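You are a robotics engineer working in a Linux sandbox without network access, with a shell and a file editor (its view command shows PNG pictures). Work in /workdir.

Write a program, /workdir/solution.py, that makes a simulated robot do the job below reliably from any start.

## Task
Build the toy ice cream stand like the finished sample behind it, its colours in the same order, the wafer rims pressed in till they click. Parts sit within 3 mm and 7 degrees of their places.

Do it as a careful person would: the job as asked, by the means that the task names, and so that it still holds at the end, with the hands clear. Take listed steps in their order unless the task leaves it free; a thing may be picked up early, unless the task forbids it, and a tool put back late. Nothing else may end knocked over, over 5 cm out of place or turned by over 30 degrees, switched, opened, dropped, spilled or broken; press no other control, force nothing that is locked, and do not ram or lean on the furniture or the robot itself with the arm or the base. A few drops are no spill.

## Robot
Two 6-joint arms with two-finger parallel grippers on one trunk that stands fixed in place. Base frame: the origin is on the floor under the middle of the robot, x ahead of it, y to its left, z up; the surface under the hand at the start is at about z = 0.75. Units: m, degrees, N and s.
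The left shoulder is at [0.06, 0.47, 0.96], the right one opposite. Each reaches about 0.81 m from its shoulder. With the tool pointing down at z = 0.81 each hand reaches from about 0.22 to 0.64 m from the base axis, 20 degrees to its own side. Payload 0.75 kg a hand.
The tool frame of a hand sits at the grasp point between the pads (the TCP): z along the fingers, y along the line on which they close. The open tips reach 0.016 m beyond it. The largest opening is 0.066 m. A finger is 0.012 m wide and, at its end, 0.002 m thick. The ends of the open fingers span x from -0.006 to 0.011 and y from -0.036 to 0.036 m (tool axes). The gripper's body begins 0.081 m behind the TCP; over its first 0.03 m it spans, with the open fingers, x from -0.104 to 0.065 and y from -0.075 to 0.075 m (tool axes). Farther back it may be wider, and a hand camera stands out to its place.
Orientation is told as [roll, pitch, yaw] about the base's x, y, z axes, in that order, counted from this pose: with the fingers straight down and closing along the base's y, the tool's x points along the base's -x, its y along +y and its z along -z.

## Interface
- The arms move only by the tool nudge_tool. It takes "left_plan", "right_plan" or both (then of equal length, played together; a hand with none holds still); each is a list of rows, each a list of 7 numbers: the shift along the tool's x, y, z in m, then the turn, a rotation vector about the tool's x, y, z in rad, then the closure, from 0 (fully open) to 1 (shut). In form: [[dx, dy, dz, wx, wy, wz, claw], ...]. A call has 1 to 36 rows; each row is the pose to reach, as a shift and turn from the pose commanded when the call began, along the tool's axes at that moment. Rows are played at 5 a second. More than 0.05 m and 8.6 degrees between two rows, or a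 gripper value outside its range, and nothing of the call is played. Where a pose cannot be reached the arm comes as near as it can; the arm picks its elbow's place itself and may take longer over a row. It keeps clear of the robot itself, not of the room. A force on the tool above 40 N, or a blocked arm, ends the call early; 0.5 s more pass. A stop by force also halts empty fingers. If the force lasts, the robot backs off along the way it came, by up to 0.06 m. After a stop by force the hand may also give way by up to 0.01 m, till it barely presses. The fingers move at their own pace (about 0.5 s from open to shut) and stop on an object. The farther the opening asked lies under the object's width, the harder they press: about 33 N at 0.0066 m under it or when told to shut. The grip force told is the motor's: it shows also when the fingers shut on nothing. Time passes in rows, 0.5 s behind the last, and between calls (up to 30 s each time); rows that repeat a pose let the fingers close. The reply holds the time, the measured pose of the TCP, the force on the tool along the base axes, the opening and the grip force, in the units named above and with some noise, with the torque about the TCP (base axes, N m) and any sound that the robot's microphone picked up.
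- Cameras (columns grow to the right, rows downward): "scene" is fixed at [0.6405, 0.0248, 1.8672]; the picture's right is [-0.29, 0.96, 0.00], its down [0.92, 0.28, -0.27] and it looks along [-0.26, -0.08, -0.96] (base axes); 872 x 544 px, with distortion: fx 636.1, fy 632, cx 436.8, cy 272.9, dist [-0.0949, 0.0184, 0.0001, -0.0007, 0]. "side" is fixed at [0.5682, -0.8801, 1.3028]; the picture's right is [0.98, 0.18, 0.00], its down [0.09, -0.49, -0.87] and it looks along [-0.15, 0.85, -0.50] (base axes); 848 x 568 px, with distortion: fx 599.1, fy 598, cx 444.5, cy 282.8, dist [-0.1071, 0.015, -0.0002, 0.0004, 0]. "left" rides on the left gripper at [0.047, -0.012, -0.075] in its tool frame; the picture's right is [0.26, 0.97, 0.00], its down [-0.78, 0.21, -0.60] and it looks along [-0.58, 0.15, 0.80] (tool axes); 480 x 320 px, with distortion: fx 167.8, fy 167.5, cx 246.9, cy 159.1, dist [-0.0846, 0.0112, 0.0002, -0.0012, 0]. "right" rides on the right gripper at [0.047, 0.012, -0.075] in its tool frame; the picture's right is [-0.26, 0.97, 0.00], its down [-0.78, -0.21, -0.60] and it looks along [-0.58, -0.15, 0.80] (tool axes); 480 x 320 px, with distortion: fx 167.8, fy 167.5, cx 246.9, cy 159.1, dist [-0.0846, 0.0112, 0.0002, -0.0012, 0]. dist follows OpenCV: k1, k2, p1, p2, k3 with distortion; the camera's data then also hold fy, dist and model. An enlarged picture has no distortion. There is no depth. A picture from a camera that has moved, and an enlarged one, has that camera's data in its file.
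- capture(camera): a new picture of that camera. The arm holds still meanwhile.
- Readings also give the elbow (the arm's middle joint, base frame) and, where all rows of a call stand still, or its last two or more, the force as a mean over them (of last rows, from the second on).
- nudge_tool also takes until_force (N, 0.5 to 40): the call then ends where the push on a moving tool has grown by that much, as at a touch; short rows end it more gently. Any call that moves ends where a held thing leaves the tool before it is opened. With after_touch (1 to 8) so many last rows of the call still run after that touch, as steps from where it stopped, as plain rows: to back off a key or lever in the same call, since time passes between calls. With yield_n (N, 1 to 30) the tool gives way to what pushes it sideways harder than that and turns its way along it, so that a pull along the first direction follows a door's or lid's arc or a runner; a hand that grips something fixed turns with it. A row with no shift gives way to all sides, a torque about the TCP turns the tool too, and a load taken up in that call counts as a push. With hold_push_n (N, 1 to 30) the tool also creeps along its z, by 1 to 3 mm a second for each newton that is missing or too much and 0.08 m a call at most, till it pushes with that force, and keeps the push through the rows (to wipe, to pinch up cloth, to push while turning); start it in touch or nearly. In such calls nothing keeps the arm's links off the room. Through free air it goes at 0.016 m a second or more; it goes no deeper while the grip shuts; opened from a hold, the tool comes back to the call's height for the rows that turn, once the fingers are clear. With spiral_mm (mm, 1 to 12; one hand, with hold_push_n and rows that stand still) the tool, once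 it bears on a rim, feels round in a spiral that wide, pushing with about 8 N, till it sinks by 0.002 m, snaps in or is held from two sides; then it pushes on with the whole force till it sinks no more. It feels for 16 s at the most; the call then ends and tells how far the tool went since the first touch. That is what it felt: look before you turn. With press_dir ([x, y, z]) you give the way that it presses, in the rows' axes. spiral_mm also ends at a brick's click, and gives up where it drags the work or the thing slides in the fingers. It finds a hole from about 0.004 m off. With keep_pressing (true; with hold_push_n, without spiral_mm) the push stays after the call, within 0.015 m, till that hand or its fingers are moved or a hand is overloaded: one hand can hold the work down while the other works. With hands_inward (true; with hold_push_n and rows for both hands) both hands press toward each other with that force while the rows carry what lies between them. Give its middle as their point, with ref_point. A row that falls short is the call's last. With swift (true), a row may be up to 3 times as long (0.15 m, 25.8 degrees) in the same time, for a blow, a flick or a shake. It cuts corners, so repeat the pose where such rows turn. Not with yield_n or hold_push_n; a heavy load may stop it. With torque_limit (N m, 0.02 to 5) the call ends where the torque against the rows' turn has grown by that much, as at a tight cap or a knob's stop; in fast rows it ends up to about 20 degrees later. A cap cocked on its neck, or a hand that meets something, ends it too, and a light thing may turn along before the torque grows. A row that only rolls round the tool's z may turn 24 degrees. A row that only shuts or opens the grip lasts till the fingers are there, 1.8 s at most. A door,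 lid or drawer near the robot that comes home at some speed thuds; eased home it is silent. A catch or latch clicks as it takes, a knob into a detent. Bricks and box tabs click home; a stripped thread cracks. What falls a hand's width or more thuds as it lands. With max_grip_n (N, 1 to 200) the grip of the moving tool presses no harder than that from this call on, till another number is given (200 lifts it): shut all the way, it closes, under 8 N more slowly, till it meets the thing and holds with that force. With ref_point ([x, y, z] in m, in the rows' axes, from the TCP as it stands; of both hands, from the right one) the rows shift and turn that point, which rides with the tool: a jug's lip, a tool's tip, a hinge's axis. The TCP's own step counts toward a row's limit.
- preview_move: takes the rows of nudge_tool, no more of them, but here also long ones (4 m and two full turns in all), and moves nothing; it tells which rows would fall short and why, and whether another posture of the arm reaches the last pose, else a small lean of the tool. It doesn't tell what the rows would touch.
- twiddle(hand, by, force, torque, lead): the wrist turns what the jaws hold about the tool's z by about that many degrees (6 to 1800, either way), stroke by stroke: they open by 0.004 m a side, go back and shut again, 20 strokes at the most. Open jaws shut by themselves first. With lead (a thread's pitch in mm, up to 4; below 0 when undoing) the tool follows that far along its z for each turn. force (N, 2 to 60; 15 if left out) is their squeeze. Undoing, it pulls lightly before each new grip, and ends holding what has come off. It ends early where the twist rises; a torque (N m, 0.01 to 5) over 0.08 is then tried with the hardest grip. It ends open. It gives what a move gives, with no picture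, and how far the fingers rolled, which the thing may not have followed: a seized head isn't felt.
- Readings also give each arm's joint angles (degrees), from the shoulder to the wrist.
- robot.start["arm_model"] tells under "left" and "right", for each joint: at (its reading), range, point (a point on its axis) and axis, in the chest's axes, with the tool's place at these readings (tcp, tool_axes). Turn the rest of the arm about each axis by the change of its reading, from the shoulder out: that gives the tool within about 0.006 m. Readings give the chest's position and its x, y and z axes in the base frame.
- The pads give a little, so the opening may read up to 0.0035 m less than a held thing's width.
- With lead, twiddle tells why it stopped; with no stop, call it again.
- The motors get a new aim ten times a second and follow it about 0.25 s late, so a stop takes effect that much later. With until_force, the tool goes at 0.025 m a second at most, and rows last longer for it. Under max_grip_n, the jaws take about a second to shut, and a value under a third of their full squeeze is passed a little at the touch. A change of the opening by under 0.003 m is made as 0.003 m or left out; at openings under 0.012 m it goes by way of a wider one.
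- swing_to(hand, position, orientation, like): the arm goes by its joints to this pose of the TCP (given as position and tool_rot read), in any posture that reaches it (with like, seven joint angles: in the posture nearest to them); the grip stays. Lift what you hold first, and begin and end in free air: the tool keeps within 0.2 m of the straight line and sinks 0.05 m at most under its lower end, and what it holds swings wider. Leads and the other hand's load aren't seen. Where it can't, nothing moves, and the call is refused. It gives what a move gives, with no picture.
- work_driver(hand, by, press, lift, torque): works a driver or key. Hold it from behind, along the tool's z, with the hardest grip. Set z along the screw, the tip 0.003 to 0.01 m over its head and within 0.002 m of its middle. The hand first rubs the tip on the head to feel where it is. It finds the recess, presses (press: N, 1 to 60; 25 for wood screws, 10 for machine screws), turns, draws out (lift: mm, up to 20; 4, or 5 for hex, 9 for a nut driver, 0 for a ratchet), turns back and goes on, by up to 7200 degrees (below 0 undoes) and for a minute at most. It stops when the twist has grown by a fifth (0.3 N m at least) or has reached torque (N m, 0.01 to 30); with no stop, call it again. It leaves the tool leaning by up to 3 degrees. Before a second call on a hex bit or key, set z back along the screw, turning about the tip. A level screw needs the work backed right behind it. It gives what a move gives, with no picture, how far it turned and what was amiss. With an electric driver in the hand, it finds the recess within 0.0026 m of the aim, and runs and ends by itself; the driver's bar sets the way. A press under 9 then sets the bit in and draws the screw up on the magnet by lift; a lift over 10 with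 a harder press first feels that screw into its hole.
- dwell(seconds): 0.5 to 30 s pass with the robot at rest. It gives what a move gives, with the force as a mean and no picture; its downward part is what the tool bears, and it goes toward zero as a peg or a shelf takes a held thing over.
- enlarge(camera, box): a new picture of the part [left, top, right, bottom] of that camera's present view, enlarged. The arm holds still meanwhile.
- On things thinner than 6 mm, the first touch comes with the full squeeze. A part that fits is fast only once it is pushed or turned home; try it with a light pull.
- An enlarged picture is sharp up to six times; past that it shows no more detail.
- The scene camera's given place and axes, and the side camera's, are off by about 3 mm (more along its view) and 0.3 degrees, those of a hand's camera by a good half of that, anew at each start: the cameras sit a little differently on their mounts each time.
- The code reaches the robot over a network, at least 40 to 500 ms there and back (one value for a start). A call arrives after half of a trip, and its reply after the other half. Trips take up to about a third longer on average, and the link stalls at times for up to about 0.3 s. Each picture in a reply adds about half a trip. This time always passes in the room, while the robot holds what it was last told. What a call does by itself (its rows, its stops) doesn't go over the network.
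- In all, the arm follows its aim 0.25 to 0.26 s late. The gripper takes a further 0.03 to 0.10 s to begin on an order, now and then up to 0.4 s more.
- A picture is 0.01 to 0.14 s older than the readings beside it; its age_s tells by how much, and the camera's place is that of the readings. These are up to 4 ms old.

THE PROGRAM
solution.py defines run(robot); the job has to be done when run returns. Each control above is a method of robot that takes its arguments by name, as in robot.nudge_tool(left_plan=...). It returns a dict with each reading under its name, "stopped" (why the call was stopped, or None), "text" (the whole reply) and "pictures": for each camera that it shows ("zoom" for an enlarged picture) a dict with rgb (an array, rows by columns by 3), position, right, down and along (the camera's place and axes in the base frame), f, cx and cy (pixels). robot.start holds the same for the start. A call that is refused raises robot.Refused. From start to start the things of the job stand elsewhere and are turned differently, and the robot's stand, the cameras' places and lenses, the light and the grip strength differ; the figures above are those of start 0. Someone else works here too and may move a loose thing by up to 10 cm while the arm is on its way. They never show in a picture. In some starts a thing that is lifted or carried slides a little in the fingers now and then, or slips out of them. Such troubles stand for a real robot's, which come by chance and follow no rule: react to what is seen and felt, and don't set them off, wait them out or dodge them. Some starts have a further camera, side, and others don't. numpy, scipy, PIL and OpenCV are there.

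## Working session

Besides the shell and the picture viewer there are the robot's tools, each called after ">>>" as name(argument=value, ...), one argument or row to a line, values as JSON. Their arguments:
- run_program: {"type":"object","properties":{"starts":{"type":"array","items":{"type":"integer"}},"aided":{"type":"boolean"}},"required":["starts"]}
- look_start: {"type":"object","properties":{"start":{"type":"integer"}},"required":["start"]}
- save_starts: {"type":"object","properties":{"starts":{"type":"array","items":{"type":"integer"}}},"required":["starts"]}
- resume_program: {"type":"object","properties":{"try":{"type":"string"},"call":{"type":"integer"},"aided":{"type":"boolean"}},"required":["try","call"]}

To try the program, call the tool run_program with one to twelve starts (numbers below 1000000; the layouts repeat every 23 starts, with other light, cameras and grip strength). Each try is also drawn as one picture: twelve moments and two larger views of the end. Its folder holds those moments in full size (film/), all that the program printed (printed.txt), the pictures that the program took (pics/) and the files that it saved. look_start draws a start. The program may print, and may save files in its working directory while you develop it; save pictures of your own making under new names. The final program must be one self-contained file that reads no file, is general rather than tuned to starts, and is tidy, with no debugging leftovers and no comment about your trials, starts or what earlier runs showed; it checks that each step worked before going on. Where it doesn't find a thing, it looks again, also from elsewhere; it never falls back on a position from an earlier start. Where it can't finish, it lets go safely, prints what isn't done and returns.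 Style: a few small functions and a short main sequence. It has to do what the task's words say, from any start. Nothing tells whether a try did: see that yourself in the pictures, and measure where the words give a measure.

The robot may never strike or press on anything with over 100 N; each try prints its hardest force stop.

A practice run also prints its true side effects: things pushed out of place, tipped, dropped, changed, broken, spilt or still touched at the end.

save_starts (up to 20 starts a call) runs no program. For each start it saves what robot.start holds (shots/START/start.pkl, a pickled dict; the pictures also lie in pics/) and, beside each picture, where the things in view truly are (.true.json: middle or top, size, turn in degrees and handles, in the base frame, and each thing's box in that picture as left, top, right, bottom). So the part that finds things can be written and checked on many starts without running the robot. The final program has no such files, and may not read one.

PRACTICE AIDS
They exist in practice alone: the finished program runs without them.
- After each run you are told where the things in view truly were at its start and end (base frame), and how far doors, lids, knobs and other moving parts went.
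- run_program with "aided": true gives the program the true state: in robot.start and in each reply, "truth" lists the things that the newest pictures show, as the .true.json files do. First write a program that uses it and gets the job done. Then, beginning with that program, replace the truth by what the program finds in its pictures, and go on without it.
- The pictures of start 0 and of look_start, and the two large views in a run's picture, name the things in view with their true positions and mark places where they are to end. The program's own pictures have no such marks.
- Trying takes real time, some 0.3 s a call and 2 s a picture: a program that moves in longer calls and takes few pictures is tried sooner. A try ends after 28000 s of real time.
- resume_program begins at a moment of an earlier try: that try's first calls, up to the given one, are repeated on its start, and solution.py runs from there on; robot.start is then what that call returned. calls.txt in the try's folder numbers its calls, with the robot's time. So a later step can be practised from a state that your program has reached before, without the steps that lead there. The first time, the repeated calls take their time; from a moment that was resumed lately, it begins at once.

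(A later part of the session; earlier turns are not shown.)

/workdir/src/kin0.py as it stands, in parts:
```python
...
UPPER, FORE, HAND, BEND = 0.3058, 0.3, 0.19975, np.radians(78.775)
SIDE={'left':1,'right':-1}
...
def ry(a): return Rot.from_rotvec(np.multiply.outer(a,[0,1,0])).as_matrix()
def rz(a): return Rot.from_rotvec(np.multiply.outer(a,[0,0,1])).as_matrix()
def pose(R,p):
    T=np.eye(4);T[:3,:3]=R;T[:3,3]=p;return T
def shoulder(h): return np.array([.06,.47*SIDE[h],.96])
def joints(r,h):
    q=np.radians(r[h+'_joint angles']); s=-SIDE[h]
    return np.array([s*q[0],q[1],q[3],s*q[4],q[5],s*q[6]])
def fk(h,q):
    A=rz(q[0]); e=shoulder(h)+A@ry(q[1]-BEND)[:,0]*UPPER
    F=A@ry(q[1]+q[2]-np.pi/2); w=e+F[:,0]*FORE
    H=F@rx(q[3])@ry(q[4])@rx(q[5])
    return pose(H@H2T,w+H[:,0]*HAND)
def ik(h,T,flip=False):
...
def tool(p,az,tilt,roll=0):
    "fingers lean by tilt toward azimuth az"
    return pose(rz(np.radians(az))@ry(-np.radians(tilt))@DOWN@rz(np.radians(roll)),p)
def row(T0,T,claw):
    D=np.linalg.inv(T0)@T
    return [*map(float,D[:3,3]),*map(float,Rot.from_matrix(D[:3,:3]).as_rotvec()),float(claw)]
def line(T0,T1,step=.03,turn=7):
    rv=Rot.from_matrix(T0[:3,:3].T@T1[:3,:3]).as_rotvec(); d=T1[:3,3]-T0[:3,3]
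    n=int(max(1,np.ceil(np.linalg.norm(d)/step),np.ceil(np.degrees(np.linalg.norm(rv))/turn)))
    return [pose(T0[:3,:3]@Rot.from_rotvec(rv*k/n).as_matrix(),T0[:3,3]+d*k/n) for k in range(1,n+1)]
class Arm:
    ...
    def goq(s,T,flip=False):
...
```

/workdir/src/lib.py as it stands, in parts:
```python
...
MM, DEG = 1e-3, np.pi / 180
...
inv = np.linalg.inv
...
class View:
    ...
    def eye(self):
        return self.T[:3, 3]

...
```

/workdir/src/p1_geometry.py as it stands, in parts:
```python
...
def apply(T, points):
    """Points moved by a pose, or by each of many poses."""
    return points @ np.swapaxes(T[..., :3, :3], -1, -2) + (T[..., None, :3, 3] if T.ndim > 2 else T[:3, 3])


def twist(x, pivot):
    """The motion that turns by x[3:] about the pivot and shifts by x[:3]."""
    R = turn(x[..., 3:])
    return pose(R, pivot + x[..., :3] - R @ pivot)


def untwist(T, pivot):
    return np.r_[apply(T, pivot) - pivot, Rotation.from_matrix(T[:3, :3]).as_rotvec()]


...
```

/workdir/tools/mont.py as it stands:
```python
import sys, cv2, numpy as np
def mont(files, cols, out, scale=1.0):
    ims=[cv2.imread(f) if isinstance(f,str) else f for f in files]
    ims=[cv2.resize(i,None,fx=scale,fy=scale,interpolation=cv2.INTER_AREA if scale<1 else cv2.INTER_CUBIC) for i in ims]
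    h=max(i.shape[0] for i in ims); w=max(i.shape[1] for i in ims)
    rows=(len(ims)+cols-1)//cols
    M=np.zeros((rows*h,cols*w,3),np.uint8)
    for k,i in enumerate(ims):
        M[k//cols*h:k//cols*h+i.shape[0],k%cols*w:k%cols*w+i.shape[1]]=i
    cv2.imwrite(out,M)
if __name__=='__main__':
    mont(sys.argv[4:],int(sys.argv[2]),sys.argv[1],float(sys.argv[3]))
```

View /workdir/start0/pics/000_scene.png

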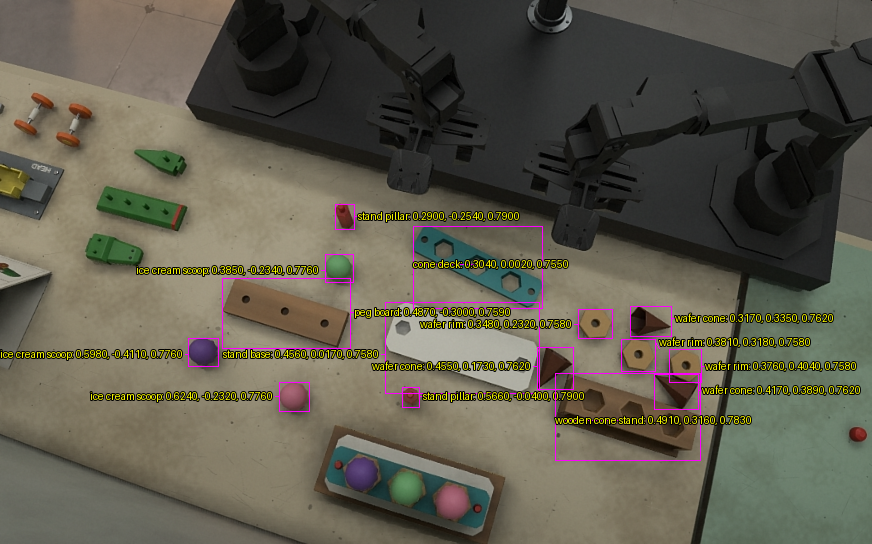

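```bash
cd /workdir && cat > tools/errfit.py <<'EOF'
import sys; sys.path[:0]=['tools']
from dbg import *
from kin0 import fk, ik, shoulder
D=pickle.load(open('v/handloc.pkl','rb'))
def jac(h,q,piv):
    T=fk(h,q); J=[]
    for i in range(6):
        d=np.zeros(6); d[i]=1e-5
        J.append(untwist(fk(h,q+d)@inv(T),piv)/1e-5)
    return np.array(J).T
for s in (0,3):
  for h in ('left','right'):
    L=[d for d in D if d['s']==s and d['h']==h and d['quality']>.6 and d['n']>80]
    print(s,h,len(L))
    for d in L:
        x=untwist(d['C']@inv(d['C0']),d['T'][:3,3]); f=untwist(d['T']@inv(fk(h,d['q'])),d['T'][:3,3])
        xt=np.r_[d['T'][:3,:3].T@x[:3],d['T'][:3,:3].T@x[3:]]
        print(np.round(d['q']/DEG),d['T'][:3,3],'W',x[:3]*1000,x[3:]/DEG,'T',xt[3:]/DEG,'fk',f[:3]*1000)
EOF
python tools/errfit.py | cut -c1-210 | head -60
```

```text
0 left 23
[-29.  34.  73. -33.  59.  78.] [0.51 0.12 0.92] W [ 3.22 -1.08  2.56] [-1.   -0.41  1.56] T [-1.24 -0.9  -1.11] fk [ 0.09  0.16 -0.37]
[-32.   8. 110.  -1.  58. -14.] [0.38 0.27 0.91] W [1.6 1.2 0.2] [-1.15 -0.91  0.97] T [ 0.75 -1.24 -0.99] fk [-0.1  -0.11  0.31]
[-51.  19.  90. -11.  53. 127.] [0.35 0.06 0.94] W [-1.01 -3.99  2.49] [-1.33  0.15  1.06] T [-1.26  0.08 -1.15] fk [-0.33 -0.11 -0.03]
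[-25.  33.  67.  -3.  74. 118.] [0.54 0.24 0.92] W [ 0.32 -4.13  1.21] [-1.2  -0.66  0.93] T [-1.35 -0.11 -0.94] fk [-0.19 -0.34 -0.28]
[-57.  37.  65.  17.  58.  45.] [ 0.42 -0.    0.93] W [ 0.85 -4.01  2.6 ] [-1.71  0.13  0.3 ] T [-0.44 -1.38 -0.98] fk [-0.07  0.02  0.16]
[-40.   4. 117. -32.  47. 146.] [0.31 0.16 0.92] W [ 0.09 -1.77  2.92] [-0.83 -0.18  1.49] T [-1.09  0.58 -1.19] fk [-0.02  0.01  0.12]
[-47.  29.  73.   0.  56.  50.] [0.45 0.06 0.94] W [ 1.62 -3.65  2.93] [-1.52 -0.23  0.92] T [-0.66 -1.17 -1.18] fk [-0.16 -0.17 -0.21]
[-37.  -3. 118.   5.  59.  28.] [0.34 0.28 0.94] W [ 2.27 -2.11  1.19] [-1.43 -0.65  0.91] T [-0.1  -1.45 -1.08] fk [-0.38  0.04  0.21]
[-69.  26.  84.  38.  48. -71.] [ 0.34 -0.01  0.94] W [-1.86  0.4   1.07] [-1.41  0.2   0.17] T [ 1.   -0.28 -0.99] fk [-0.52 -0.23  0.53]
[-65.  31.  77.  25.  42. -85.] [ 0.36 -0.04  0.93] W [-1.54  0.17  1.05] [-1.29  0.15  0.55] T [ 0.87 -0.09 -1.11] fk [ 0.21 -0.34  0.06]
[-45.   9. 103.   6.  65. -55.] [0.35 0.21 0.94] W [0.59 1.73 0.71] [-1.25 -0.43  0.79] T [ 1.2  -0.25 -0.93] fk [0.07 0.05 0.01]
[-29.  37.  66. -27.  64. 148.] [0.52 0.12 0.93] W [-0.26 -2.15  3.43] [-1.01 -0.22  1.2 ] T [-1.11  0.57 -0.97] fk [0.24 0.16 0.4 ]
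[-13.  12. 107. -31.  37.  -4.] [0.5  0.3  0.93] W [-0.09  8.19 -1.91] [-0.84 -1.36  1.44] T [ 0.72 -1.78 -0.97] fk [-0.32 -0.15 -0.15]
[-52.  -3. 127.  26.  34. -63.] [0.33 0.2  0.92] W [-1.74  0.16  0.91] [-1.44 -0.35  0.66] T [ 0.92 -0.66 -1.15] fk [ 0.12 -0.34  0.  ]
[-28.  21.  87. -10.  50. -38.] [0.51 0.2  0.94] W [-0.1   1.74  1.31] [-0.76 -1.03  1.23] T [ 0.78 -1.21 -1.04] fk [-0.21 -0.01  0.18]
[-47.  39.  64.  -6.  50.   3.] [0.47 0.   0.91] W [ 2.09 -0.24  2.89] [-1.25 -0.38  1.03] T [ 0.04 -1.26 -1.08] fk [ 0.11 -0.45  0.26]
[-23.   7. 109.  -8.  47.  -5.] [0.44 0.29 0.93] W [0.97 1.91 1.9 ] [-0.91 -1.11  1.24] T [ 0.28 -1.47 -1.16] fk [ 0.09 -0.1   0.1 ]
[-57.  26.  84.  -6.  59.  38.] [0.32 0.03 0.91] W [ 1.04 -3.19  1.81] [-1.44 -0.34  1.12] T [-0.64 -1.38 -1.08] fk [ 0.54 -0.22  0.05]
[-29.  23.  87.  17.  50.  44.] [0.54 0.26 0.93] W [ 0.46 -1.88  1.9 ] [-1.63 -0.95  0.56] T [-0.73 -1.37 -1.22] fk [0.1  0.01 0.4 ]
[-38.  31.  77.  -0.  64. -72.] [0.47 0.15 0.9 ] W [-1.75  1.01  0.31] [-0.78 -1.08  1.07] T [ 1.2  -0.6  -1.06] fk [ 0.16 -0.19 -0.26]
[ -36.    8.  114.   18.   42. -114.] [0.42 0.26 0.91] W [-5.06 -0.13 -0.56] [-0.8  -1.06  0.74] T [ 1.16  0.01 -0.98] fk [ 0.21 -0.35  0.07]
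[-56.  16. 100.  14.  52.  49.] [0.34 0.11 0.91] W [-0.25 -4.    2.02] [-1.6  -0.03  0.61] T [-0.62 -1.23 -1.02] fk [-0.   -0.38  0.33]
[-29.  15.  99.  -8.  52. 114.] [0.45 0.23 0.92] W [ 0.33 -3.41  2.16] [-1.23 -0.5   1.04] T [-1.28 -0.14 -1.09] fk [-0.02 -0.27 -0.  ]
0 right 24
[ 30. -18. 137. -16.  36.   7.] [ 0.35 -0.34  0.94] W [-2.49  6.28  4.09] [-1.04 -2.38  3.85] T [ 0.41 -2.21 -4.06] fk [ 0.02 -0.2   0.23]
[ 38.  43.  54.   0.  84. -80.] [ 0.49 -0.13  0.9 ] W [0.02 4.35 0.67] [ 0.51 -2.04  3.45] T [ 2.03  0.57 -3.45] fk [-0.24  0.46  0.47]
[38. 40. 61. 11. 47.  7.] [ 0.55 -0.05  0.93] W [-2.21  4.58  3.49] [-0.62 -3.21  2.55] T [ 0.25 -1.78 -3.74] fk [-0.1  -0.17 -0.09]
[ 34.   6. 118.  -2.  41.   3.] [ 0.39 -0.25  0.89] W [-1.31  5.28  3.07] [-0.28 -2.48  3.77] T [ 0.55 -2.02 -4.01] fk [-0.17 -0.21 -0.72]
[ 61.  14. 105. -17.  29.  48.] [ 0.33 -0.05  0.93] W [-7.11  7.76  4.34] [ 0.24 -2.56  3.78] T [-1.36 -1.58 -4.07] fk [0.1  0.58 0.07]
[ 32.  16. 102. -27.  35.  -4.] [ 0.51 -0.24  0.93] W [-2.98  7.43  3.55] [-1.04 -1.73  4.1 ] T [ 0.44 -2.04 -4.06] fk [-0.04  0.32  0.2 ]
[ 18. -17. 137.  21.  44. -28.] [ 0.32 -0.33  0.93] W [0.05 0.34 3.  ] [-1.24 -3.28  2.84] T [ 1.55 -1.52 -3.95] fk [0.09 0.03 0.14]
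[60. 28. 75.  1. 72. 82.] [ 0.31 -0.03  0.93] W [-2.56  8.34  1.92] [ 1.05 -1.83  3.45] T [-1.62 -0.95 -3.58] fk [-0.16  0.21 -0.19]
[  46.   12.  106.    6.   52. -101.] [ 0.34 -0.16  0.9 ] W [-0.59  5.38  1.81] [ 0.59 -2.86  3.46] T [ 1.93  1.32 -3.88] fk [-0.19 -0.23 -0.55]
[60. 23. 91.  2. 48. 85.] [ 0.31 -0.03  0.9 ] W [-3.52  8.03  3.74] [ 0.81 -2.48  3.44] T [-1.79 -0.65 -3.87] fk [-0.02  0.58 -0.01]
[  13.   20.   99.   47.   41. -171.] [ 0.54 -0.27  0.93] W [ 0.77 -1.93  0.9 ] [-2.37 -3.32  1.63] T [-0.46  1.99 -3.89] fk [0.14 0.16 0.66]
[ 54.  19.  98.   2.  54. -59.] [ 0.33 -0.1   0.9 ] W [-1.3   5.1   2.41] [ 0.88 -2.3   3.68] T [ 2.01 -0.46 -3.92] fk [0.08 0.   0.27]
[  54.   29.   77.   11.   51. -116.] [0.37 0.   0.94] W [0.44 4.69 3.63] [ 0.58 -2.92  3.01] T [ 1.38  1.1  -3.86] fk [-0.45  0.3  -0.01]
[ 36.  19.  96.  -0.  66. -72.] [ 0.4  -0.23  0.9 ] W [0.81 4.33 1.24] [ 0.48 -2.1   3.73] T [ 2.17  0.23 -3.71] fk [-0.25 -0.39  0.13]
[  46.   18.   95.   11.   59. -143.] [ 0.35 -0.12  0.91] W [0.73 4.77 0.93] [ 0.91 -2.7   3.16] T [ 0.69  2.01 -3.69] fk [-0.26  0.35  0.58]
[  47.   16.  100.   16.   53. -136.] [ 0.33 -0.11  0.91] W [0.75 4.42 1.14] [ 0.89 -2.85  2.95] T [ 0.98  1.76 -3.69] fk [-0.52  0.25 -0.09]
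[ 35.  32.  78. -17.  58. -31.] [ 0.53 -0.2   0.9 ] W [-0.74  5.93  2.66] [-0.48 -1.45  4.14] T [ 1.41 -1.35 -3.96] fk [ 0.14 -0.22 -0.18]
[ 26.  17. 108.  40.  35.  14.] [ 0.45 -0.2   0.89] W [-1.01  0.16  2.05] [-1.25 -3.73  2.19] T [-0.05 -2.06 -4.  ] fk [ 0.43 -0.11  0.12]
[ 31.  26.  84.  -2.  70. 142.] [ 0.46 -0.23  0.9 ] W [1.4  6.06 1.15] [ 0.15 -1.99  3.7 ] T [-1.88  0.94 -3.64] fk [-0.25 -0.21 -0.06]
[ 19.  17.  96.   2.  66. -94.] [ 0.46 -0.33  0.91] W [1.52 1.64 1.24] [-0.14 -2.35  3.65] T [ 2.04  0.95 -3.72] fk [ 0.02 -0.47  0.04]
[ 44.   8. 108.   0.  47.  14.] [ 0.37 -0.17  0.93] W [-1.89  5.87  3.43] [ 0.11 -2.6   3.53] T [ 0.1  -2.03 -3.89] fk [ 0.09 -0.04 -0.  ]
[ 40.  43.  48. -13.  79.  62.] [ 0.54 -0.13  0.94] W [-2.32  6.74  2.03] [-0.32 -2.07  3.71] T [-1.46 -1.9  -3.53] fk [-0.37  0.35  0.16]
[ 39.  37.  69.  26.  60. -45.] [ 0.45 -0.05  0.9 ] W [-0.62  2.51  0.71] [ 0.43 -3.49  2.38] T [ 1.85 -0.81 -3.74] fk [ 0.47 -0.28  0.22]
[ 73.  29.  91. -51.  40. -19.] [0.32 0.03 0.9 ] W [-10.27   8.44   1.84] [-0.83 -1.25  4.39] T [ 1.16 -1.84 -4.09] fk [-0.11  0.68  0.55]
3 left 24
[-27.   8. 111.  13.  53. -72.] [0.43 0.33 0.91] W [-3.06 -0.66  3.77] [-2.98  1.3   3.64] T [ 0.63  2.66 -4.04] fk [0.15 0.06 0.33]
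[-29.  34.  73. -32.  59.  77.] [0.51 0.12 0.92] W [2.83 8.9  8.98] [-3.29  2.39  2.56] T [ 0.45 -3.22 -3.53] fk [-0.19 -0.3  -0.23]
[-32.   8. 110.  -1.  58. -14.] [0.38 0.27 0.91] W [-3.94  0.99  5.94] [-2.87  1.62  3.54] T [ 2.96  0.56 -3.78] fk [-0.43  0.04 -0.33]
[-51.  20.  90. -11.  53. 127.] [0.35 0.06 0.94] W [3.54 6.55 7.47] [-2.04  3.18  2.87] T [-1.52 -2.2  -3.92] fk [-0.27 -0.18 -0.1 ]
[-24.  34.  67.  -3.  74. 118.] [0.54 0.24 0.92] W [1.71 5.42 6.37] [-3.26  2.05  2.43] T [-1.33 -3.35 -2.79] fk [-0.22 -0.28  0.63]
[-57.  37.  64.  17.  58.  45.] [ 0.42 -0.    0.93] W [-1.09 10.1   2.53] [-2.32  3.36  2.4 ] T [ 2.36 -1.88 -3.66] fk [-0.02 -0.15  0.13]
[-40.   5. 117. -32.  47. 145.] [0.31 0.16 0.92] W [6.39 6.22 8.64] [-2.34  2.74  3.39] T [-2.25 -1.53 -4.13] fk [ 0.23 -0.43  0.25]
[-47.  29.  73.   0.  56.  50.] [0.45 0.06 0.94] W [-0.63  8.72  5.23] [-2.75  3.11  2.46] T [ 2.02 -2.17 -3.81] fk [-0.   -0.04 -0.19]
[-38.  -3. 118.   5.  58.  27.] [0.34 0.28 0.94] W [-4.34  3.53  4.81] [-2.93  2.13  3.35] T [ 2.91 -1.45 -3.71] fk [0.01 0.2  0.02]
[-68.  26.  84.  37.  48. -70.] [ 0.35 -0.01  0.94] W [-3.13  8.41 -1.11] [-1.68  2.91  3.05] T [ 0.08  2.08 -4.03] fk [ 0.52 -0.24  0.45]
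```

```bash
cd /workdir && cat > tools/errfit.py <<'EOF'
import sys; sys.path[:0]=['tools']
from dbg import *
from kin0 import fk, ik, shoulder, UPPER,FORE,HAND,BEND
from scipy.optimize import least_squares
D=pickle.load(open('v/handloc.pkl','rb'))
def mount(h):
    s=1 if h=='left' else -1
    R=np.array([[s*.2558,.9667,0],[-.7762,s*.2052,-.5962],[-.5763,s*.1527,.8028]]).T
    U,_,V=np.linalg.svd(R); return pose(U@V,[.047,-s*.0125,-.075])
def grav(h,q):
    # masses: upper, fore, hand
    def E(q):
        A=rz(q[0]); u=A@ry(q[1]-BEND)[:,0]*UPPER
        F=A@ry(q[1]+q[2]-np.pi/2); T=fk(h,q)
        return 9.81*(.8*u[2]*.7+ .9*(u[2]+F[2,0]*FORE*.55)+ .85*(apply(T,np.array([0,0,-.11]))[2]-.96))
    return np.array([-(E(q+np.eye(6)[i]*1e-5)-E(q))/1e-5 for i in range(6)])
def model(x,d,opt):
    h=d['h']; g=d['g']
    dq=x[:6]+x[6:12]*g
    if 'back' in opt: dq=dq+x[24:30]*d['dir']
    if 'gb' in opt: dq=dq+x[30:36]*np.tanh(g/.05)
    if 'scale' in opt: dq=dq+x[36:42]*(d['q']-d['qm'])
    T=fk(h,d['q']+dq)
    if 'base' in opt: T=twist(x[18:24],shoulder(h))@T
    return T@twist(x[12:18],mount(h)[:3,3])@mount(h)
for opt in ([],['base'],['base','back'],['base','gb'],['base','scale']):
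 print(opt)
 for s in (0,3):
  for h in ('left','right'):
    A=[d for d in D if d['s']==s and d['h']==h]
    for i,d in enumerate(A): d['g']=grav(h,d['q']); d['dir']=np.sign(d['q']-A[i-1]['q']); d['qm']=np.mean([a['q'] for a in A],0)
    L=[d for d in A if d['quality']>.6 and d['n']>80]
    pr=np.r_[[3*DEG]*6,[.3*DEG,.3*DEG,.3*DEG,1*DEG,1*DEG,.01*DEG],[.002]*3+[.3*DEG]*3,[.003]*3+[.4*DEG]*3,[.3*DEG]*12,[.01]*6]
    def res(x,raw=False):
        r=np.array([untwist(model(x,d,opt)@inv(d['C']),d['T'][:3,3]) for d in L])
        if raw: return r
        return np.r_[(r/([.0006]*3+[.15*DEG]*3)).ravel(),x/pr]
    x=least_squares(res,np.zeros(42),x_scale=pr,loss='soft_l1').x; r=res(x,True)
    print(s,h,'rms',r[:,:3].std(0)*1000,r[:,3:].std(0)/DEG,'off',x[:6]/DEG,'comp',x[6:11]/DEG)
    print('     mount',x[12:15]*1000,x[15:18]/DEG,'base',x[18:21]*1000,x[21:24]/DEG, *([x[24:30]/DEG] if 'back' in opt else [x[30:36]/DEG] if 'gb' in opt else [x[36:]*100] if 'scale' in opt else []))
print(np.array([d['g'] for d in L])[:6])
EOF
python tools/errfit.py | cut -c1-210
```

```text
[]
0 left rms [0.55 1.05 0.73] [0.16 0.22 0.11] off [-0.05 -0.64  1.12 -0.4  -1.36 -0.87] comp [-0.    0.03 -0.1   0.21  0.06]
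     mount [-0.61  2.39 -0.43] [-0.13 -0.37 -0.03] base [0. 0. 0.] [0. 0. 0.]
0 right rms [0.76 1.65 0.58] [0.17 0.19 0.09] off [ 0.85 -1.24  1.89 -0.81 -2.23 -2.43] comp [-0.    0.08 -0.24  0.03 -0.26]
     mount [ 1.26  0.65 -1.36] [ 0.12 -0.   -0.03] base [0. 0. 0.] [0. 0. 0.]
3 left rms [1.15 0.62 0.46] [0.08 0.13 0.07] off [ 1.47 -0.19 -0.35 -3.67  0.2  -0.44] comp [ 0.   -0.    0.15 -0.22 -0.34]
     mount [ 3.29 -1.08 -5.38] [ 0.16 -0.38  0.01] base [0. 0. 0.] [0. 0. 0.]
3 right rms [0.62 0.69 1.02] [0.19 0.15 0.12] off [-0.45 -0.47  0.3   1.91 -0.28 -1.56] comp [ 0.    0.02 -0.01  0.14 -0.28]
     mount [-2.69 -0.01  1.33] [ 0.04 -0.23 -0.02] base [0. 0. 0.] [0. 0. 0.]
['base']
0 left rms [0.47 0.84 0.7 ] [0.14 0.19 0.1 ] off [ 0.23 -0.32  0.86 -0.44 -1.2  -0.58] comp [-0.    0.02 -0.16 -0.01  0.  ]
     mount [-0.6   2.58 -1.03] [-0.05 -0.36 -0.03] base [-2.95 -0.8  -0.73] [0.04 0.06 0.  ]
0 right rms [0.51 0.36 0.43] [0.09 0.14 0.08] off [ 0.24 -0.01  0.54 -0.76 -2.12 -3.04] comp [ 0.    0.01 -0.17 -0.07  0.01]
     mount [ 1.34  0.37 -1.46] [ 0.02 -0.08 -0.02] base [-6.87  1.15  1.18] [-0.1   0.11  0.  ]
3 left rms [0.35 0.34 0.37] [0.08 0.12 0.05] off [ 0.99  0.34 -0.25 -3.49  0.18 -0.94] comp [-0.   -0.01  0.03 -0.07  0.05]
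     mount [ 3.43 -1.17 -4.72] [ 0.09 -0.34  0.  ] base [1.1  3.96 0.84] [-0.24 -0.12  0.02]
3 right rms [0.52 0.51 0.42] [0.09 0.14 0.08] off [-0.39 -0.56  0.08  1.52 -0.14 -1.36] comp [-0.    0.01 -0.08  0.01  0.06]
     mount [-2.77  0.06  1.38] [ 0.09 -0.24 -0.02] base [-1.41 -1.16 -0.15] [ 0.01  0.61 -0.01]
['base', 'back']
0 left rms [0.46 0.84 0.7 ] [0.14 0.19 0.1 ] off [ 0.23 -0.32  0.95 -0.44 -1.23 -0.58] comp [ 0.    0.02 -0.17  0.03  0.18]
     mount [-0.65  2.59 -1.1 ] [-0.06 -0.37 -0.03] base [-2.91 -0.86 -0.75] [0.04 0.06 0.  ] [ 0.   -0.    0.    0.01  0.03  0.01]
0 right rms [0.52 0.35 0.43] [0.09 0.14 0.07] off [ 0.25 -0.03  0.49 -0.76 -2.12 -3.04] comp [ 0.    0.01 -0.14 -0.01 -0.05]
     mount [ 1.32  0.39 -1.51] [ 0.02 -0.07 -0.02] base [-6.67  1.19  1.13] [-0.1   0.11  0.  ] [ 0.02  0.02  0.02  0.02 -0.01  0.04]
3 left rms [0.34 0.34 0.38] [0.08 0.12 0.05] off [ 1.    0.24 -0.13 -3.5   0.18 -0.93] comp [-0.    0.    0.01 -0.03  0.03]
     mount [ 3.43 -1.16 -4.81] [ 0.09 -0.35  0.  ] base [1.24 3.75 0.67] [-0.24 -0.13  0.02] [ 0.01 -0.02 -0.01  0.01  0.    0.01]
3 right rms [0.54 0.5  0.41] [0.1  0.14 0.07] off [-0.38 -0.53  0.15  1.51 -0.17 -1.36] comp [-0.    0.   -0.09  0.03  0.08]
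     mount [-2.75  0.08  1.31] [ 0.09 -0.24 -0.02] base [-1.31 -1.09 -0.08] [ 0.03  0.6  -0.01] [ 0.    0.01 -0.01  0.01  0.01  0.04]
['base', 'gb']
0 left rms [0.47 0.84 0.7 ] [0.14 0.19 0.1 ] off [ 0.23 -0.31  0.85 -0.44 -1.21 -0.58] comp [ 0.    0.02 -0.16 -0.01  0.  ]
     mount [-0.6   2.58 -1.03] [-0.05 -0.36 -0.03] base [-2.95 -0.8  -0.73] [0.04 0.06 0.  ] [ 0.   -0.    0.01 -0.    0.    0.  ]
0 right rms [0.51 0.36 0.43] [0.09 0.14 0.08] off [ 0.24 -0.01  0.54 -0.76 -2.12 -3.04] comp [-0.    0.01 -0.17 -0.02  0.04]
     mount [ 1.34  0.37 -1.47] [ 0.02 -0.08 -0.02] base [-6.85  1.15  1.16] [-0.09  0.1   0.  ] [-0.   -0.    0.01 -0.01 -0.01  0.  ]
3 left rms [0.35 0.34 0.37] [0.08 0.12 0.05] off [ 0.99  0.34 -0.24 -3.49  0.22 -0.94] comp [-0.   -0.01  0.02 -0.11  0.09]
     mount [ 3.43 -1.17 -4.71] [ 0.09 -0.34  0.  ] base [1.1  3.96 0.84] [-0.24 -0.12  0.02] [-0.    0.   -0.    0.01 -0.05  0.  ]
3 right rms [0.52 0.51 0.43] [0.09 0.14 0.08] off [-0.38 -0.56  0.1   1.52 -0.12 -1.36] comp [-0.    0.01 -0.09 -0.    0.14]
     mount [-2.77  0.06  1.37] [ 0.09 -0.24 -0.02] base [-1.37 -1.18 -0.19] [ 0.01  0.61 -0.01] [-0.   -0.01  0.    0.   -0.03 -0.  ]
['base', 'scale']
0 left rms [0.47 0.85 0.7 ] [0.14 0.19 0.1 ] off [ 0.23 -0.29  1.06 -0.44 -1.21 -0.58] comp [-0.    0.02 -0.21 -0.07  0.09]
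     mount [-0.59  2.6  -1.02] [-0.05 -0.36 -0.03] base [-3.05 -0.71 -0.74] [0.04 0.05 0.  ] [-0.04 -0.04 -0.07 -0.12  0.07 -0.03]
0 right rms [0.49 0.36 0.43] [0.09 0.14 0.08] off [ 0.24 -0.33  0.69 -0.75 -2.1  -3.05] comp [-0.    0.04 -0.19  0.25  0.18]
     mount [ 1.3   0.38 -1.56] [ 0.02 -0.07 -0.02] base [-6.55  1.37  0.7 ] [-0.09  0.1   0.  ] [ 0.14 -0.24  0.07  0.26  0.24  0.02]
3 left rms [0.35 0.32 0.37] [0.08 0.12 0.05] off [ 0.99  0.08 -0.19 -3.49  0.14 -0.95] comp [ 0.    0.03  0.01 -0.06  0.35]
     mount [ 3.42 -1.18 -4.81] [ 0.08 -0.34  0.  ] base [1.17 3.94 0.71] [-0.24 -0.12  0.02] [ 0.02 -0.31  0.11  0.02  0.4   0.01]
3 right rms [0.52 0.51 0.43] [0.09 0.14 0.08] off [-0.38 -0.52  0.18  1.53 -0.18 -1.36] comp [-0.    0.   -0.11  0.02  0.29]
     mount [-2.76  0.07  1.34] [ 0.09 -0.24 -0.02] base [-1.36 -1.18 -0.13] [ 0.02  0.59 -0.01] [-0.02  0.06  0.05  0.03  0.28  0.03]
[[-0.    3.04  3.79  0.11  0.29 -0.  ]
 [-0.    9.56  3.93 -0.01 -0.01 -0.  ]
 [-0.    9.71  4.29 -0.1   0.39 -0.  ]
 [ 0.    5.56  3.49  0.02  0.19  0.  ]
 [-0.    6.91  3.89  0.1   0.37 -0.  ]
 [-0.    7.02  3.89  0.18  0.29 -0.  ]]
```

```bash
cd /workdir
cat > solution.py <<'EOF'
import sys,pickle; sys.path.insert(0,'/workdir/src')
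from kin0 import *
def run(robot):
    A={h:Arm(robot,h) for h in SIDE}
    for h,a in A.items(): a.goq(tool([.45,.2*SIDE[h],1.02],-25*SIDE[h],30))
    log=[]
    def step(qs,n=1,tag=''):
        Ts={h:[fk(h,ik(h,A[h].cmd)+(qs[h]-ik(h,A[h].cmd))*k/n) for k in range(1,n+1)] for h in A}
        r=robot.nudge_tool(**{h+'_plan':[row(A[h].cmd,T,0) for T in Ts[h]] for h in A})
        for h in A: A[h].cmd=Ts[h][-1]
        log.append((tag,{h:qs[h].copy() for h in A},{k:v for k,v in r.items() if k!='pictures'}))
        return r
    q0={h:ik(h,A[h].cmd) for h in A}
    for d in np.r_[np.arange(0,2,.15),np.arange(2,-2,-.15),np.arange(-2,.1,.15)]:
        step({h:q0[h]+np.radians(d)*np.array([1,-1,1,1,1,1]) for h in A},tag='ramp')
    rng=np.random.default_rng(0)
    for i in range(40):
        qs={h:q0[h]+np.radians(rng.normal(size=6))*.7 for h in A}
        step(qs,tag='rand')
        if i%4==0: step(qs,tag='same')
    for i in range(14):
        qs={h:ik(h,tool([rng.uniform(.3,.55),rng.uniform(.15,.5)*SIDE[h],rng.uniform(.97,1.05)],rng.uniform(-50,20)*SIDE[h],rng.uniform(10,50),rng.uniform(-60,60))) for h in A}
        if any(q is None for q in qs.values()): continue
        step(qs,n=24,tag='big'); step(qs,tag='same'); step(qs,tag='same')
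    print(log[-1][2]['text'])
    r=robot.swing_to(hand='left',position=[.4,.3,1.0],orientation=[0,0,0]); print(r['text'])
    r=robot.preview_move(left_plan=[[0,0,.01,0,0,0,0],[-.5,0,0,0,0,0,0]]); print(r['text'],r.keys())
    pickle.dump(log,open('log.pkl','wb'))
EOF
```

```text
(no output)
```

>>> run_program(
  starts=[0,3],
)

```text
start 0: the program ran to its end; ended at 205 s after 152 calls; force stops 0; side effects: none; picture: runs/007_start0/film.png
truly, at the start (base frame, m): stand base middle [0.456, 0.017, 0.758], turned -91.0 degrees; cone deck middle [0.304, 0.002, 0.755], turned -100.0 degrees; stand pillar middle [0.29, -0.254, 0.79], turned -143.0 degrees; stand pillar middle [0.566, -0.04, 0.79], turned 23.0 degrees; wafer cone middle [0.455, 0.173, 0.762], turned -136.0 degrees; ice cream scoop middle [0.624, -0.232, 0.776], turned 83.0 degrees; wafer cone middle [0.317, 0.335, 0.762], turned -141.0 degrees; ice cream scoop middle [0.385, -0.234, 0.776], turned 8.0 degrees; wafer cone middle [0.417, 0.389, 0.762], turned -21.0 degrees; ice cream scoop middle [0.598, -0.411, 0.776], turned -85.0 degrees; wafer rim middle [0.376, 0.404, 0.758], turned -98.0 degrees; wafer rim middle [0.381, 0.318, 0.758], turned -85.0 degrees; wafer rim middle [0.348, 0.232, 0.758], turned -69.0 degrees; wooden cone stand middle [0.491, 0.316, 0.783], turned -91.0 degrees; peg board middle [0.487, -0.3, 0.759], turned -90.0 degrees
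truly, at the end (base frame, m): stand base middle [0.456, 0.017, 0.758], turned -91.0 degrees; cone deck middle [0.304, 0.002, 0.755], turned -100.0 degrees; stand pillar middle [0.29, -0.254, 0.79], turned -143.0 degrees; stand pillar middle [0.566, -0.04, 0.79], turned 23.0 degrees; wafer cone middle [0.455, 0.173, 0.762], turned -136.0 degrees; ice cream scoop middle [0.624, -0.232, 0.776], turned 83.0 degrees; wafer cone middle [0.317, 0.335, 0.762], turned -141.0 degrees; ice cream scoop middle [0.385, -0.234, 0.776], turned 8.0 degrees; wafer cone middle [0.417, 0.389, 0.762], turned -21.0 degrees; ice cream scoop middle [0.598, -0.411, 0.776], turned -85.0 degrees; wafer rim middle [0.376, 0.404, 0.758], turned -98.0 degrees; wafer rim middle [0.381, 0.318, 0.758], turned -85.0 degrees; wafer rim middle [0.348, 0.232, 0.758], turned -69.0 degrees; wooden cone stand middle [0.491, 0.316, 0.783], turned -91.0 degrees; peg board middle [0.487, -0.3, 0.759], turned -90.0 degrees; crocodile head middle [0.473, -0.65, 0.768], turned -85.0 degrees
clock: 202.7
left_position: [0.3809, 0.2831, 1.0036]
left_tool_rot: [-28.7, -31.4, 30.3]
left_contact_force: [3.0, -1.4, 1.2]
left_mean force: [4.25, -1.72, 0.95]
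left_wrist_torque: [0.06, 0.07, 0.02]
left_finger_gap: 0.066
left_grip_force: 0.0
left_joint angles: [37.8, -17.6, 0.0, 129.3, -27.6, 31.9, 78.7]
left_elbow: [0.0329, 0.4909, 1.2639]
right_position: [0.5094, -0.4587, 0.9689]
right_tool_rot: [-3.3, -20.7, 62.1]
right_contact_force: [-3.8, 0.7, -0.4]
right_mean force: [-4.24, 1.37, -0.81]
right_wrist_torque: [-0.06, -0.04, -0.05]
right_finger_gap: 0.066
right_grip_force: 0.0
right_joint angles: [-6.4, 12.1, 0.0, 94.4, 20.0, 63.8, -75.3]
right_elbow: [0.18, -0.483, 1.2412]
left joints allow a turn about the tool's z of: [250.0, -90.0]
right joints allow a turn about the tool's z of: [250.0, -100.0]
chest position: [-0.0, -0.0002, 0.9599]
chest axes: [[1.0, 0.0, 0.0], [0.0, 1.0, 0.0], [0.0, 0.0, 1.0]]
clock: 204.5
left_position: [0.3958, 0.301, 0.9927]
left_tool_rot: [0.8, 0.6, 0.0]
left_contact_force: [-4.5, 1.9, -2.1]
left_wrist_torque: [0.0, -0.1, 0.06]
left_finger_gap: 0.066
left_grip_force: 0.1
left_joint angles: [26.9, 5.0, 0.0, 96.7, -0.4, 79.2, 27.0]
left_elbow: [0.1359, 0.4309, 1.2542]
right_position: [0.5096, -0.4589, 0.969]
right_tool_rot: [-3.4, -20.7, 62.1]
right_contact_force: [-4.0, 1.0, -0.7]
right_wrist_torque: [-0.02, -0.03, -0.08]
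right_finger_gap: 0.066
right_grip_force: 0.0
right_joint angles: [-6.4, 12.1, 0.0, 94.4, 20.0, 63.8, -75.3]
right_elbow: [0.1802, -0.4839, 1.241]
chest position: [-0.0, -0.0002, 0.9599]
chest axes: [[1.0, 0.0, 0.0], [0.0, 1.0, 0.0], [0.0, 0.0, 1.0]]
left hand would fall short: row 2 (row 2: the arm is stretched; short by 0.309 m and 0.0 degrees; no clear posture reaches the last pose from here) dict_keys(['stopped', 'text', 'left hand would fall short', 'pictures'])

start 3: the program ran to its end; ended at 189 s after 152 calls; force stops 0; side effects: none; picture: runs/007_start3/film.png
truly, at the start (base frame, m): stand base middle [0.541, 0.011, 0.758], turned -88.0 degrees; cone deck middle [0.385, 0.068, 0.755], turned -90.0 degrees; stand pillar middle [0.281, -0.047, 0.79], turned -171.0 degrees; stand pillar middle [0.448, -0.114, 0.79], turned -5.0 degrees; wafer cone middle [0.352, 0.369, 0.762], turned -105.0 degrees; ice cream scoop middle [0.649, -0.156, 0.776], turned 76.0 degrees; wafer cone middle [0.624, 0.252, 0.762], turned 173.0 degrees; ice cream scoop middle [0.431, -0.319, 0.776], turned -15.0 degrees; wafer cone middle [0.456, 0.145, 0.762], turned 11.0 degrees; ice cream scoop middle [0.345, -0.167, 0.776], turned -80.0 degrees; wafer rim middle [0.29, 0.41, 0.758], turned -125.0 degrees; wafer rim middle [0.433, 0.352, 0.758], turned -80.0 degrees; wafer rim middle [0.405, 0.243, 0.758], turned -67.0 degrees; peg board middle [0.537, -0.25, 0.759], turned -90.0 degrees; wooden cone stand middle [0.537, 0.35, 0.783], turned -90.0 degrees
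truly, at the end (base frame, m): stand base middle [0.541, 0.011, 0.758], turned -88.0 degrees; cone deck middle [0.385, 0.068, 0.755], turned -90.0 degrees; stand pillar middle [0.281, -0.047, 0.79], turned -171.0 degrees; stand pillar middle [0.448, -0.114, 0.79], turned -5.0 degrees; wafer cone middle [0.352, 0.369, 0.762], turned -105.0 degrees; ice cream scoop middle [0.649, -0.156, 0.776], turned 76.0 degrees; wafer cone middle [0.624, 0.252, 0.762], turned 173.0 degrees; ice cream scoop middle [0.431, -0.319, 0.776], turned -15.0 degrees; wafer cone middle [0.456, 0.145, 0.762], turned 11.0 degrees; ice cream scoop middle [0.345, -0.167, 0.776], turned -80.0 degrees; wafer rim middle [0.29, 0.41, 0.758], turned -125.0 degrees; wafer rim middle [0.433, 0.352, 0.758], turned -80.0 degrees; wafer rim middle [0.405, 0.243, 0.758], turned -67.0 degrees; crocodile head middle [0.523, -0.6, 0.768], turned -85.0 degrees; wooden cone stand middle [0.537, 0.35, 0.783], turned -90.0 degrees; crocodile back middle [0.427, -0.59, 0.768], turned -88.0 degrees
clock: 187.5
left_position: [0.3802, 0.2833, 1.0028]
left_tool_rot: [-29.1, -31.2, 30.8]
left_contact_force: [3.2, -1.3, 1.0]
left_mean force: [3.62, -2.74, 0.44]
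left_wrist_torque: [0.06, 0.04, 0.03]
left_finger_gap: 0.0659
left_grip_force: 0.1
left_joint angles: [37.8, -17.7, 0.0, 129.5, -27.5, 31.6, 79.0]
left_elbow: [0.033, 0.4911, 1.2642]
right_position: [0.511, -0.4572, 0.9709]
right_tool_rot: [-3.6, -20.5, 61.7]
right_contact_force: [-5.6, 1.8, -1.0]
right_mean force: [-5.25, 1.09, -0.84]
right_wrist_torque: [-0.06, -0.06, -0.03]
right_finger_gap: 0.0659
right_grip_force: 0.1
right_joint angles: [-6.0, 12.0, 0.0, 94.1, 19.5, 63.6, -74.2]
right_elbow: [0.1801, -0.483, 1.2409]
left joints allow a turn about the tool's z of: [250.0, -90.0]
right joints allow a turn about the tool's z of: [250.0, -100.0]
chest position: [-0.0, -0.0, 0.9598]
chest axes: [[1.0, 0.0, 0.0], [0.0, 1.0, 0.0], [0.0, 0.0, 1.0]]
clock: 189.2
left_position: [0.3955, 0.3004, 0.993]
left_tool_rot: [0.8, 1.2, -0.1]
left_contact_force: [-5.1, 2.2, -2.1]
left_wrist_torque: [0.06, -0.02, 0.01]
left_finger_gap: 0.0659
left_grip_force: 0.1
left_joint angles: [26.9, 5.3, 0.0, 96.4, -0.1, 79.7, 26.8]
left_elbow: [0.138, 0.4311, 1.253]
right_position: [0.5112, -0.4574, 0.9711]
right_tool_rot: [-3.7, -20.5, 61.7]
right_contact_force: [-4.9, 1.8, -0.4]
right_wrist_torque: [-0.05, -0.05, -0.07]
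right_finger_gap: 0.0659
right_grip_force: 0.0
right_joint angles: [-6.0, 12.1, 0.0, 94.1, 19.5, 63.7, -74.2]
right_elbow: [0.1801, -0.483, 1.2409]
chest position: [-0.0, -0.0, 0.9598]
chest axes: [[1.0, 0.0, 0.0], [0.0, 1.0, 0.0], [0.0, 0.0, 1.0]]
left hand would fall short: row 2 (row 2: the arm is stretched; short by 0.309 m and 0.0 degrees; no clear posture reaches the last pose from here) dict_keys(['stopped', 'text', 'left hand would fall short', 'pictures'])
```

```bash
cd /workdir && cat > tools/stepresp.py <<'EOF'
import sys,pickle; sys.path[:0]=['src']
from kin0 import *
import matplotlib; matplotlib.use('Agg'); import matplotlib.pyplot as plt
fig,ax=plt.subplots(4,6,figsize=(20,12))
np.set_printoptions(precision=2,suppress=True,linewidth=170)
k=0
for s in (0,3):
  L=pickle.load(open(f'runs/007_start{s}/log.pkl','rb'))
  for h in SIDE:
    c=np.degrees([l[1][h] for l in L]); q=np.degrees([joints(l[2],h) for l in L]); tag=np.array([l[0] for l in L])
    n=(tag=='ramp').sum(); m=np.flatnonzero(tag=='big')[0]
    for j in range(6):
        ax[k,j].plot(c[:n,j]-c[0,j],q[:n,j]-c[0,j],'.-'); ax[k,j].plot(c[n:m,j]-c[0,j],q[n:m,j]-c[0,j],'x',ms=4); ax[k,j].grid(); ax[k,j].set_title(f'{s}{h} j{j}')
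    k+=1
    if k in(1,4):
      for i in range(m,len(L)):
        if tag[i]=='big': print(c[i].round(),np.sign(c[i]-c[i-1]).astype(int),q[i]-c[i],q[i+2]-q[i])
plt.tight_layout(); plt.savefig('v/a.png',dpi=80)
EOF
python tools/stepresp.py
```

```text
Traceback (most recent call last):
  File "/workdir/tools/stepresp.py", line 3, in <module>
    import matplotlib; matplotlib.use('Agg'); import matplotlib.pyplot as plt
    ^^^^^^^^^^^^^^^^^
ModuleNotFoundError: No module named 'matplotlib'
```

```bash
cd /workdir && cat > tools/plot.py <<'EOF'
import numpy as np,cv2
CS=[(200,60,0),(0,0,220),(0,150,0),(150,0,150),(0,150,200),(100,100,100)]
def plot(series,title='',size=(330,260)):
    "series: list of (x,y,'-' or '.')"
    W,H=size; im=np.full((H,W,3),255,np.uint8)
    X=np.concatenate([s[0] for s in series]); Y=np.concatenate([s[1] for s in series])
    x0,x1,y0,y1=X.min(),X.max()+1e-9,Y.min(),Y.max()+1e-9
    f=lambda x,y:np.c_[35+(np.array(x)-x0)/(x1-x0)*(W-45),H-20-(np.array(y)-y0)/(y1-y0)*(H-40)].round().astype(np.int32)
    def ticks(a,b):
        s=10**np.floor(np.log10(b-a)); s=s/2 if (b-a)/s<4 else s; s=s/2.5 if (b-a)/s<4 else s
        return np.arange(np.ceil(a/s),b/s)*s
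    for t in ticks(x0,x1):
        p=f([t,t],[y0,y1]); cv2.line(im,tuple(p[0]),tuple(p[1]),(220,220,220)); cv2.putText(im,'%g'%round(t,4),(p[0][0]-8,H-5),0,.35,(0,0,0))
    for t in ticks(y0,y1):
        p=f([x0,x1],[t,t]); cv2.line(im,tuple(p[0]),tuple(p[1]),(220,220,220)); cv2.putText(im,'%g'%round(t,4),(1,p[0][1]+3),0,.35,(0,0,0))
    for k,(x,y,st) in enumerate(series):
        p=f(x,y)
        if '-' in st: cv2.polylines(im,[p],False,CS[k%6],1,cv2.LINE_AA)
        if '.' in st:
            for a in p: cv2.circle(im,tuple(a),2,CS[k%6],-1)
    cv2.putText(im,title,(40,12),0,.45,(0,0,0)); return im
EOF
cat > tools/stepresp.py <<'EOF'
import sys,pickle; sys.path[:0]=['src','tools']
from kin0 import *
from plot import plot; from mont import mont
np.set_printoptions(precision=2,suppress=True,linewidth=170)
k=0; ims=[]
for s in (0,3):
  L=pickle.load(open(f'runs/007_start{s}/log.pkl','rb'))
  for h in SIDE:
    c=np.degrees([l[1][h] for l in L]); q=np.degrees([joints(l[2],h) for l in L]); tag=np.array([l[0] for l in L])
    n=(tag=='ramp').sum(); m=np.flatnonzero(tag=='big')[0]
    for j in range(6):
        ims.append(plot([(c[:n,j]-c[0,j],q[:n,j]-c[0,j],'-'),(c[n:m,j]-c[0,j],q[n:m,j]-c[0,j],'.')],f'{s}{h} j{j}',(270,230)))
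    k+=1
    if k in(1,4):
      for i in range(m,len(L)):
        if tag[i]=='big': print(c[i].round(),np.sign(c[i]-c[i-1]).astype(int),q[i]-c[i],q[i+2]-q[i])
mont(ims,6,'v/a.png')
EOF
python tools/stepresp.py
```

```text
[-13. -12. 117.  -8.  43.  73.] [ 1 -1  1 -1 -1  1] [-0.36  1.45 -0.55  0.09  0.62  0.03] [ 0.1  0.   0.  -0.1 -0.1  0.2]
[-61. -19. 137.  52.  64. -49.] [-1 -1  1  1  1 -1] [ 0.68  0.56 -0.19 -0.62 -0.41  1.17] [-0.1 -0.1  0.1  0.1  0.  -0.1]
[ -1. -11. 115. -15.  59.  51.] [ 1  1 -1 -1 -1  1] [-0.44  0.29  0.35  0.62  0.59 -0.49] [ 0.   0.   0.  -0.3 -0.2  0.3]
[-30.  -5. 108.  33.  44. -80.] [-1  1 -1  1 -1 -1] [ 0.3   0.48  0.33 -0.8   0.32  1.25] [ 0.   0.   0.   0.1  0.  -0.2]
[-30.   7.  99.  22.  39. -76.] [-1  1 -1 -1 -1  1] [ 0.15  0.42  0.47 -0.    0.61  0.28] [0. 0. 0. 0. 0. 0.]
[-40. -16. 125.  13.  27. -46.] [-1 -1  1 -1 -1  1] [ 0.27  0.82  0.07 -0.27  0.35  0.15] [0. 0. 0. 0. 0. 0.]
[-52. -14. 124.  19.  29. -84.] [-1  1 -1  1  1 -1] [ 0.49  0.26  0.56 -0.66  0.29  0.99] [ 0.   0.  -0.1  0.1  0.  -0.1]
[-24.   8.  99.  16.  39.  -7.] [ 1  1 -1 -1  1  1] [-0.29  0.48  0.28 -0.52  0.47  0.25] [ 0.   0.1 -0.1  0.   0.   0. ]
[-53. -27. 131.  38.  43. -61.] [-1 -1  1  1  1 -1] [ 0.64  0.69 -0.34 -1.42  0.13  1.96] [-0.1 -0.1  0.2  0.3  0.1 -0.5]
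[-26. -44. 140.  18.  49. -19.] [ 1 -1  1 -1  1  1] [-0.44  0.64 -0.34  0.05  0.03 -0.1 ] [0.1 0.  0.1 0.  0.1 0.1]
[-38. -29. 133.  14.  39. -54.] [-1  1 -1 -1 -1 -1] [ 0.47 -0.08  0.75 -0.2   0.57  1.09] [ 0.   0.1 -0.1  0.   0.   0. ]
[-34.   3. 106.  15.  26.  10.] [ 1  1 -1  1 -1  1] [-0.12  0.29  0.64 -1.26  0.63  1.25] [ 0.1  0.   0.   0.  -0.2  0.1]
[-27.   2. 103.   8.  63. -63.] [ 1 -1 -1 -1  1 -1] [-0.19  1.24  0.4  -0.18  0.18  1.12] [ 0.   0.   0.  -0.1  0.1  0. ]
[-38. -19. 130.  28.  31. -80.] [-1 -1  1  1 -1 -1] [ 0.47  1.1  -0.46 -0.85  0.61  1.27] [-0.1  0.   0.1  0.1  0.  -0.1]
[ 15. -21. 141. -53.  24.  40.] [-1 -1  1 -1 -1  1] [ 0.5   0.88 -0.82  2.2   0.87 -2.35] [-0.1 -0.1  0.1  0.   0.   0. ]
[23. -1. 98. -7. 64. 72.] [ 1  1 -1  1  1  1] [-0.51  0.39  0.34  0.23  0.32 -0.86] [ 0.1  0.  -0.1  0.1  0.   0. ]
[ 63.   3. 104. -36.  63.  59.] [ 1  1  1 -1 -1 -1] [-0.39  0.19 -0.47  0.7   0.36 -0.54] [ 0.   0.1  0.1 -0.1 -0.1  0. ]
[ 47.  -6. 109. -11.  62.  70.] [-1 -1  1  1 -1  1] [ 0.13  1.27 -0.58  0.24  0.65 -1.09] [0.  0.  0.  0.1 0.  0. ]
[ 21. -22. 125. -19.  55.  31.] [-1 -1  1 -1 -1 -1] [ 0.23  1.06 -0.46  0.45  0.44 -0.21] [-0.1  0.   0.   0.   0.   0. ]
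[ 21.   4.  94. -10.  68.  -6.] [-1  1 -1  1  1 -1] [ 0.39  0.4   0.32 -0.08  0.51  0.39] [ 0.   0.   0.   0.  -0.1  0. ]
[ 25.  -8. 115.   0.  54. -27.] [ 1 -1  1  1 -1 -1] [-0.07  1.35 -0.62 -0.03  0.88  0.15] [0. 0. 0. 0. 0. 0.]
[ 40. -30. 130. -28.  58.  12.] [ 1 -1  1 -1  1  1] [-0.36  1.06 -0.74  0.64  0.56 -0.87] [ 0.  -0.3  0.1 -0.1  0.1  0.1]
[ 15.  -6. 115.  19.  27. -54.] [-1  1 -1  1 -1 -1] [ 0.54  0.54  0.13 -0.79  0.81  0.77] [-0.1  0.  -0.1  0.2  0.  -0.3]
[  9. -27. 137.  17.  47. -52.] [-1 -1  1 -1  1  1] [ 0.38  1.22 -0.62  0.02  0.15 -0.32] [ 0.  -0.2  0.  -0.1  0.2  0. ]
[ 10. -24. 122.   3.  67.   9.] [ 1  1 -1 -1  1  1] [-0.17  0.41  0.3   0.12  0.11 -0.38] [0.  0.  0.  0.  0.1 0. ]
[-11. -15. 126.  17.  57. -28.] [-1  1  1  1 -1 -1] [ 0.75  0.28 -0.46 -0.58  0.73  1.  ] [ 0.   0.   0.   0.1  0.  -0.1]
[ 25.  -2. 106. -19.  37. -10.] [ 1  1 -1 -1 -1  1] [-0.19  0.56  0.25  0.79  0.71 -0.74] [ 0.   0.  -0.1 -0.1  0.   0. ]
[ -7.  12.  94.  20.  63. -75.] [-1  1 -1  1  1 -1] [ 0.75  0.44  0.23 -0.66  0.22  1.12] [-0.1  0.  -0.1  0.1  0.  -0.1]
```

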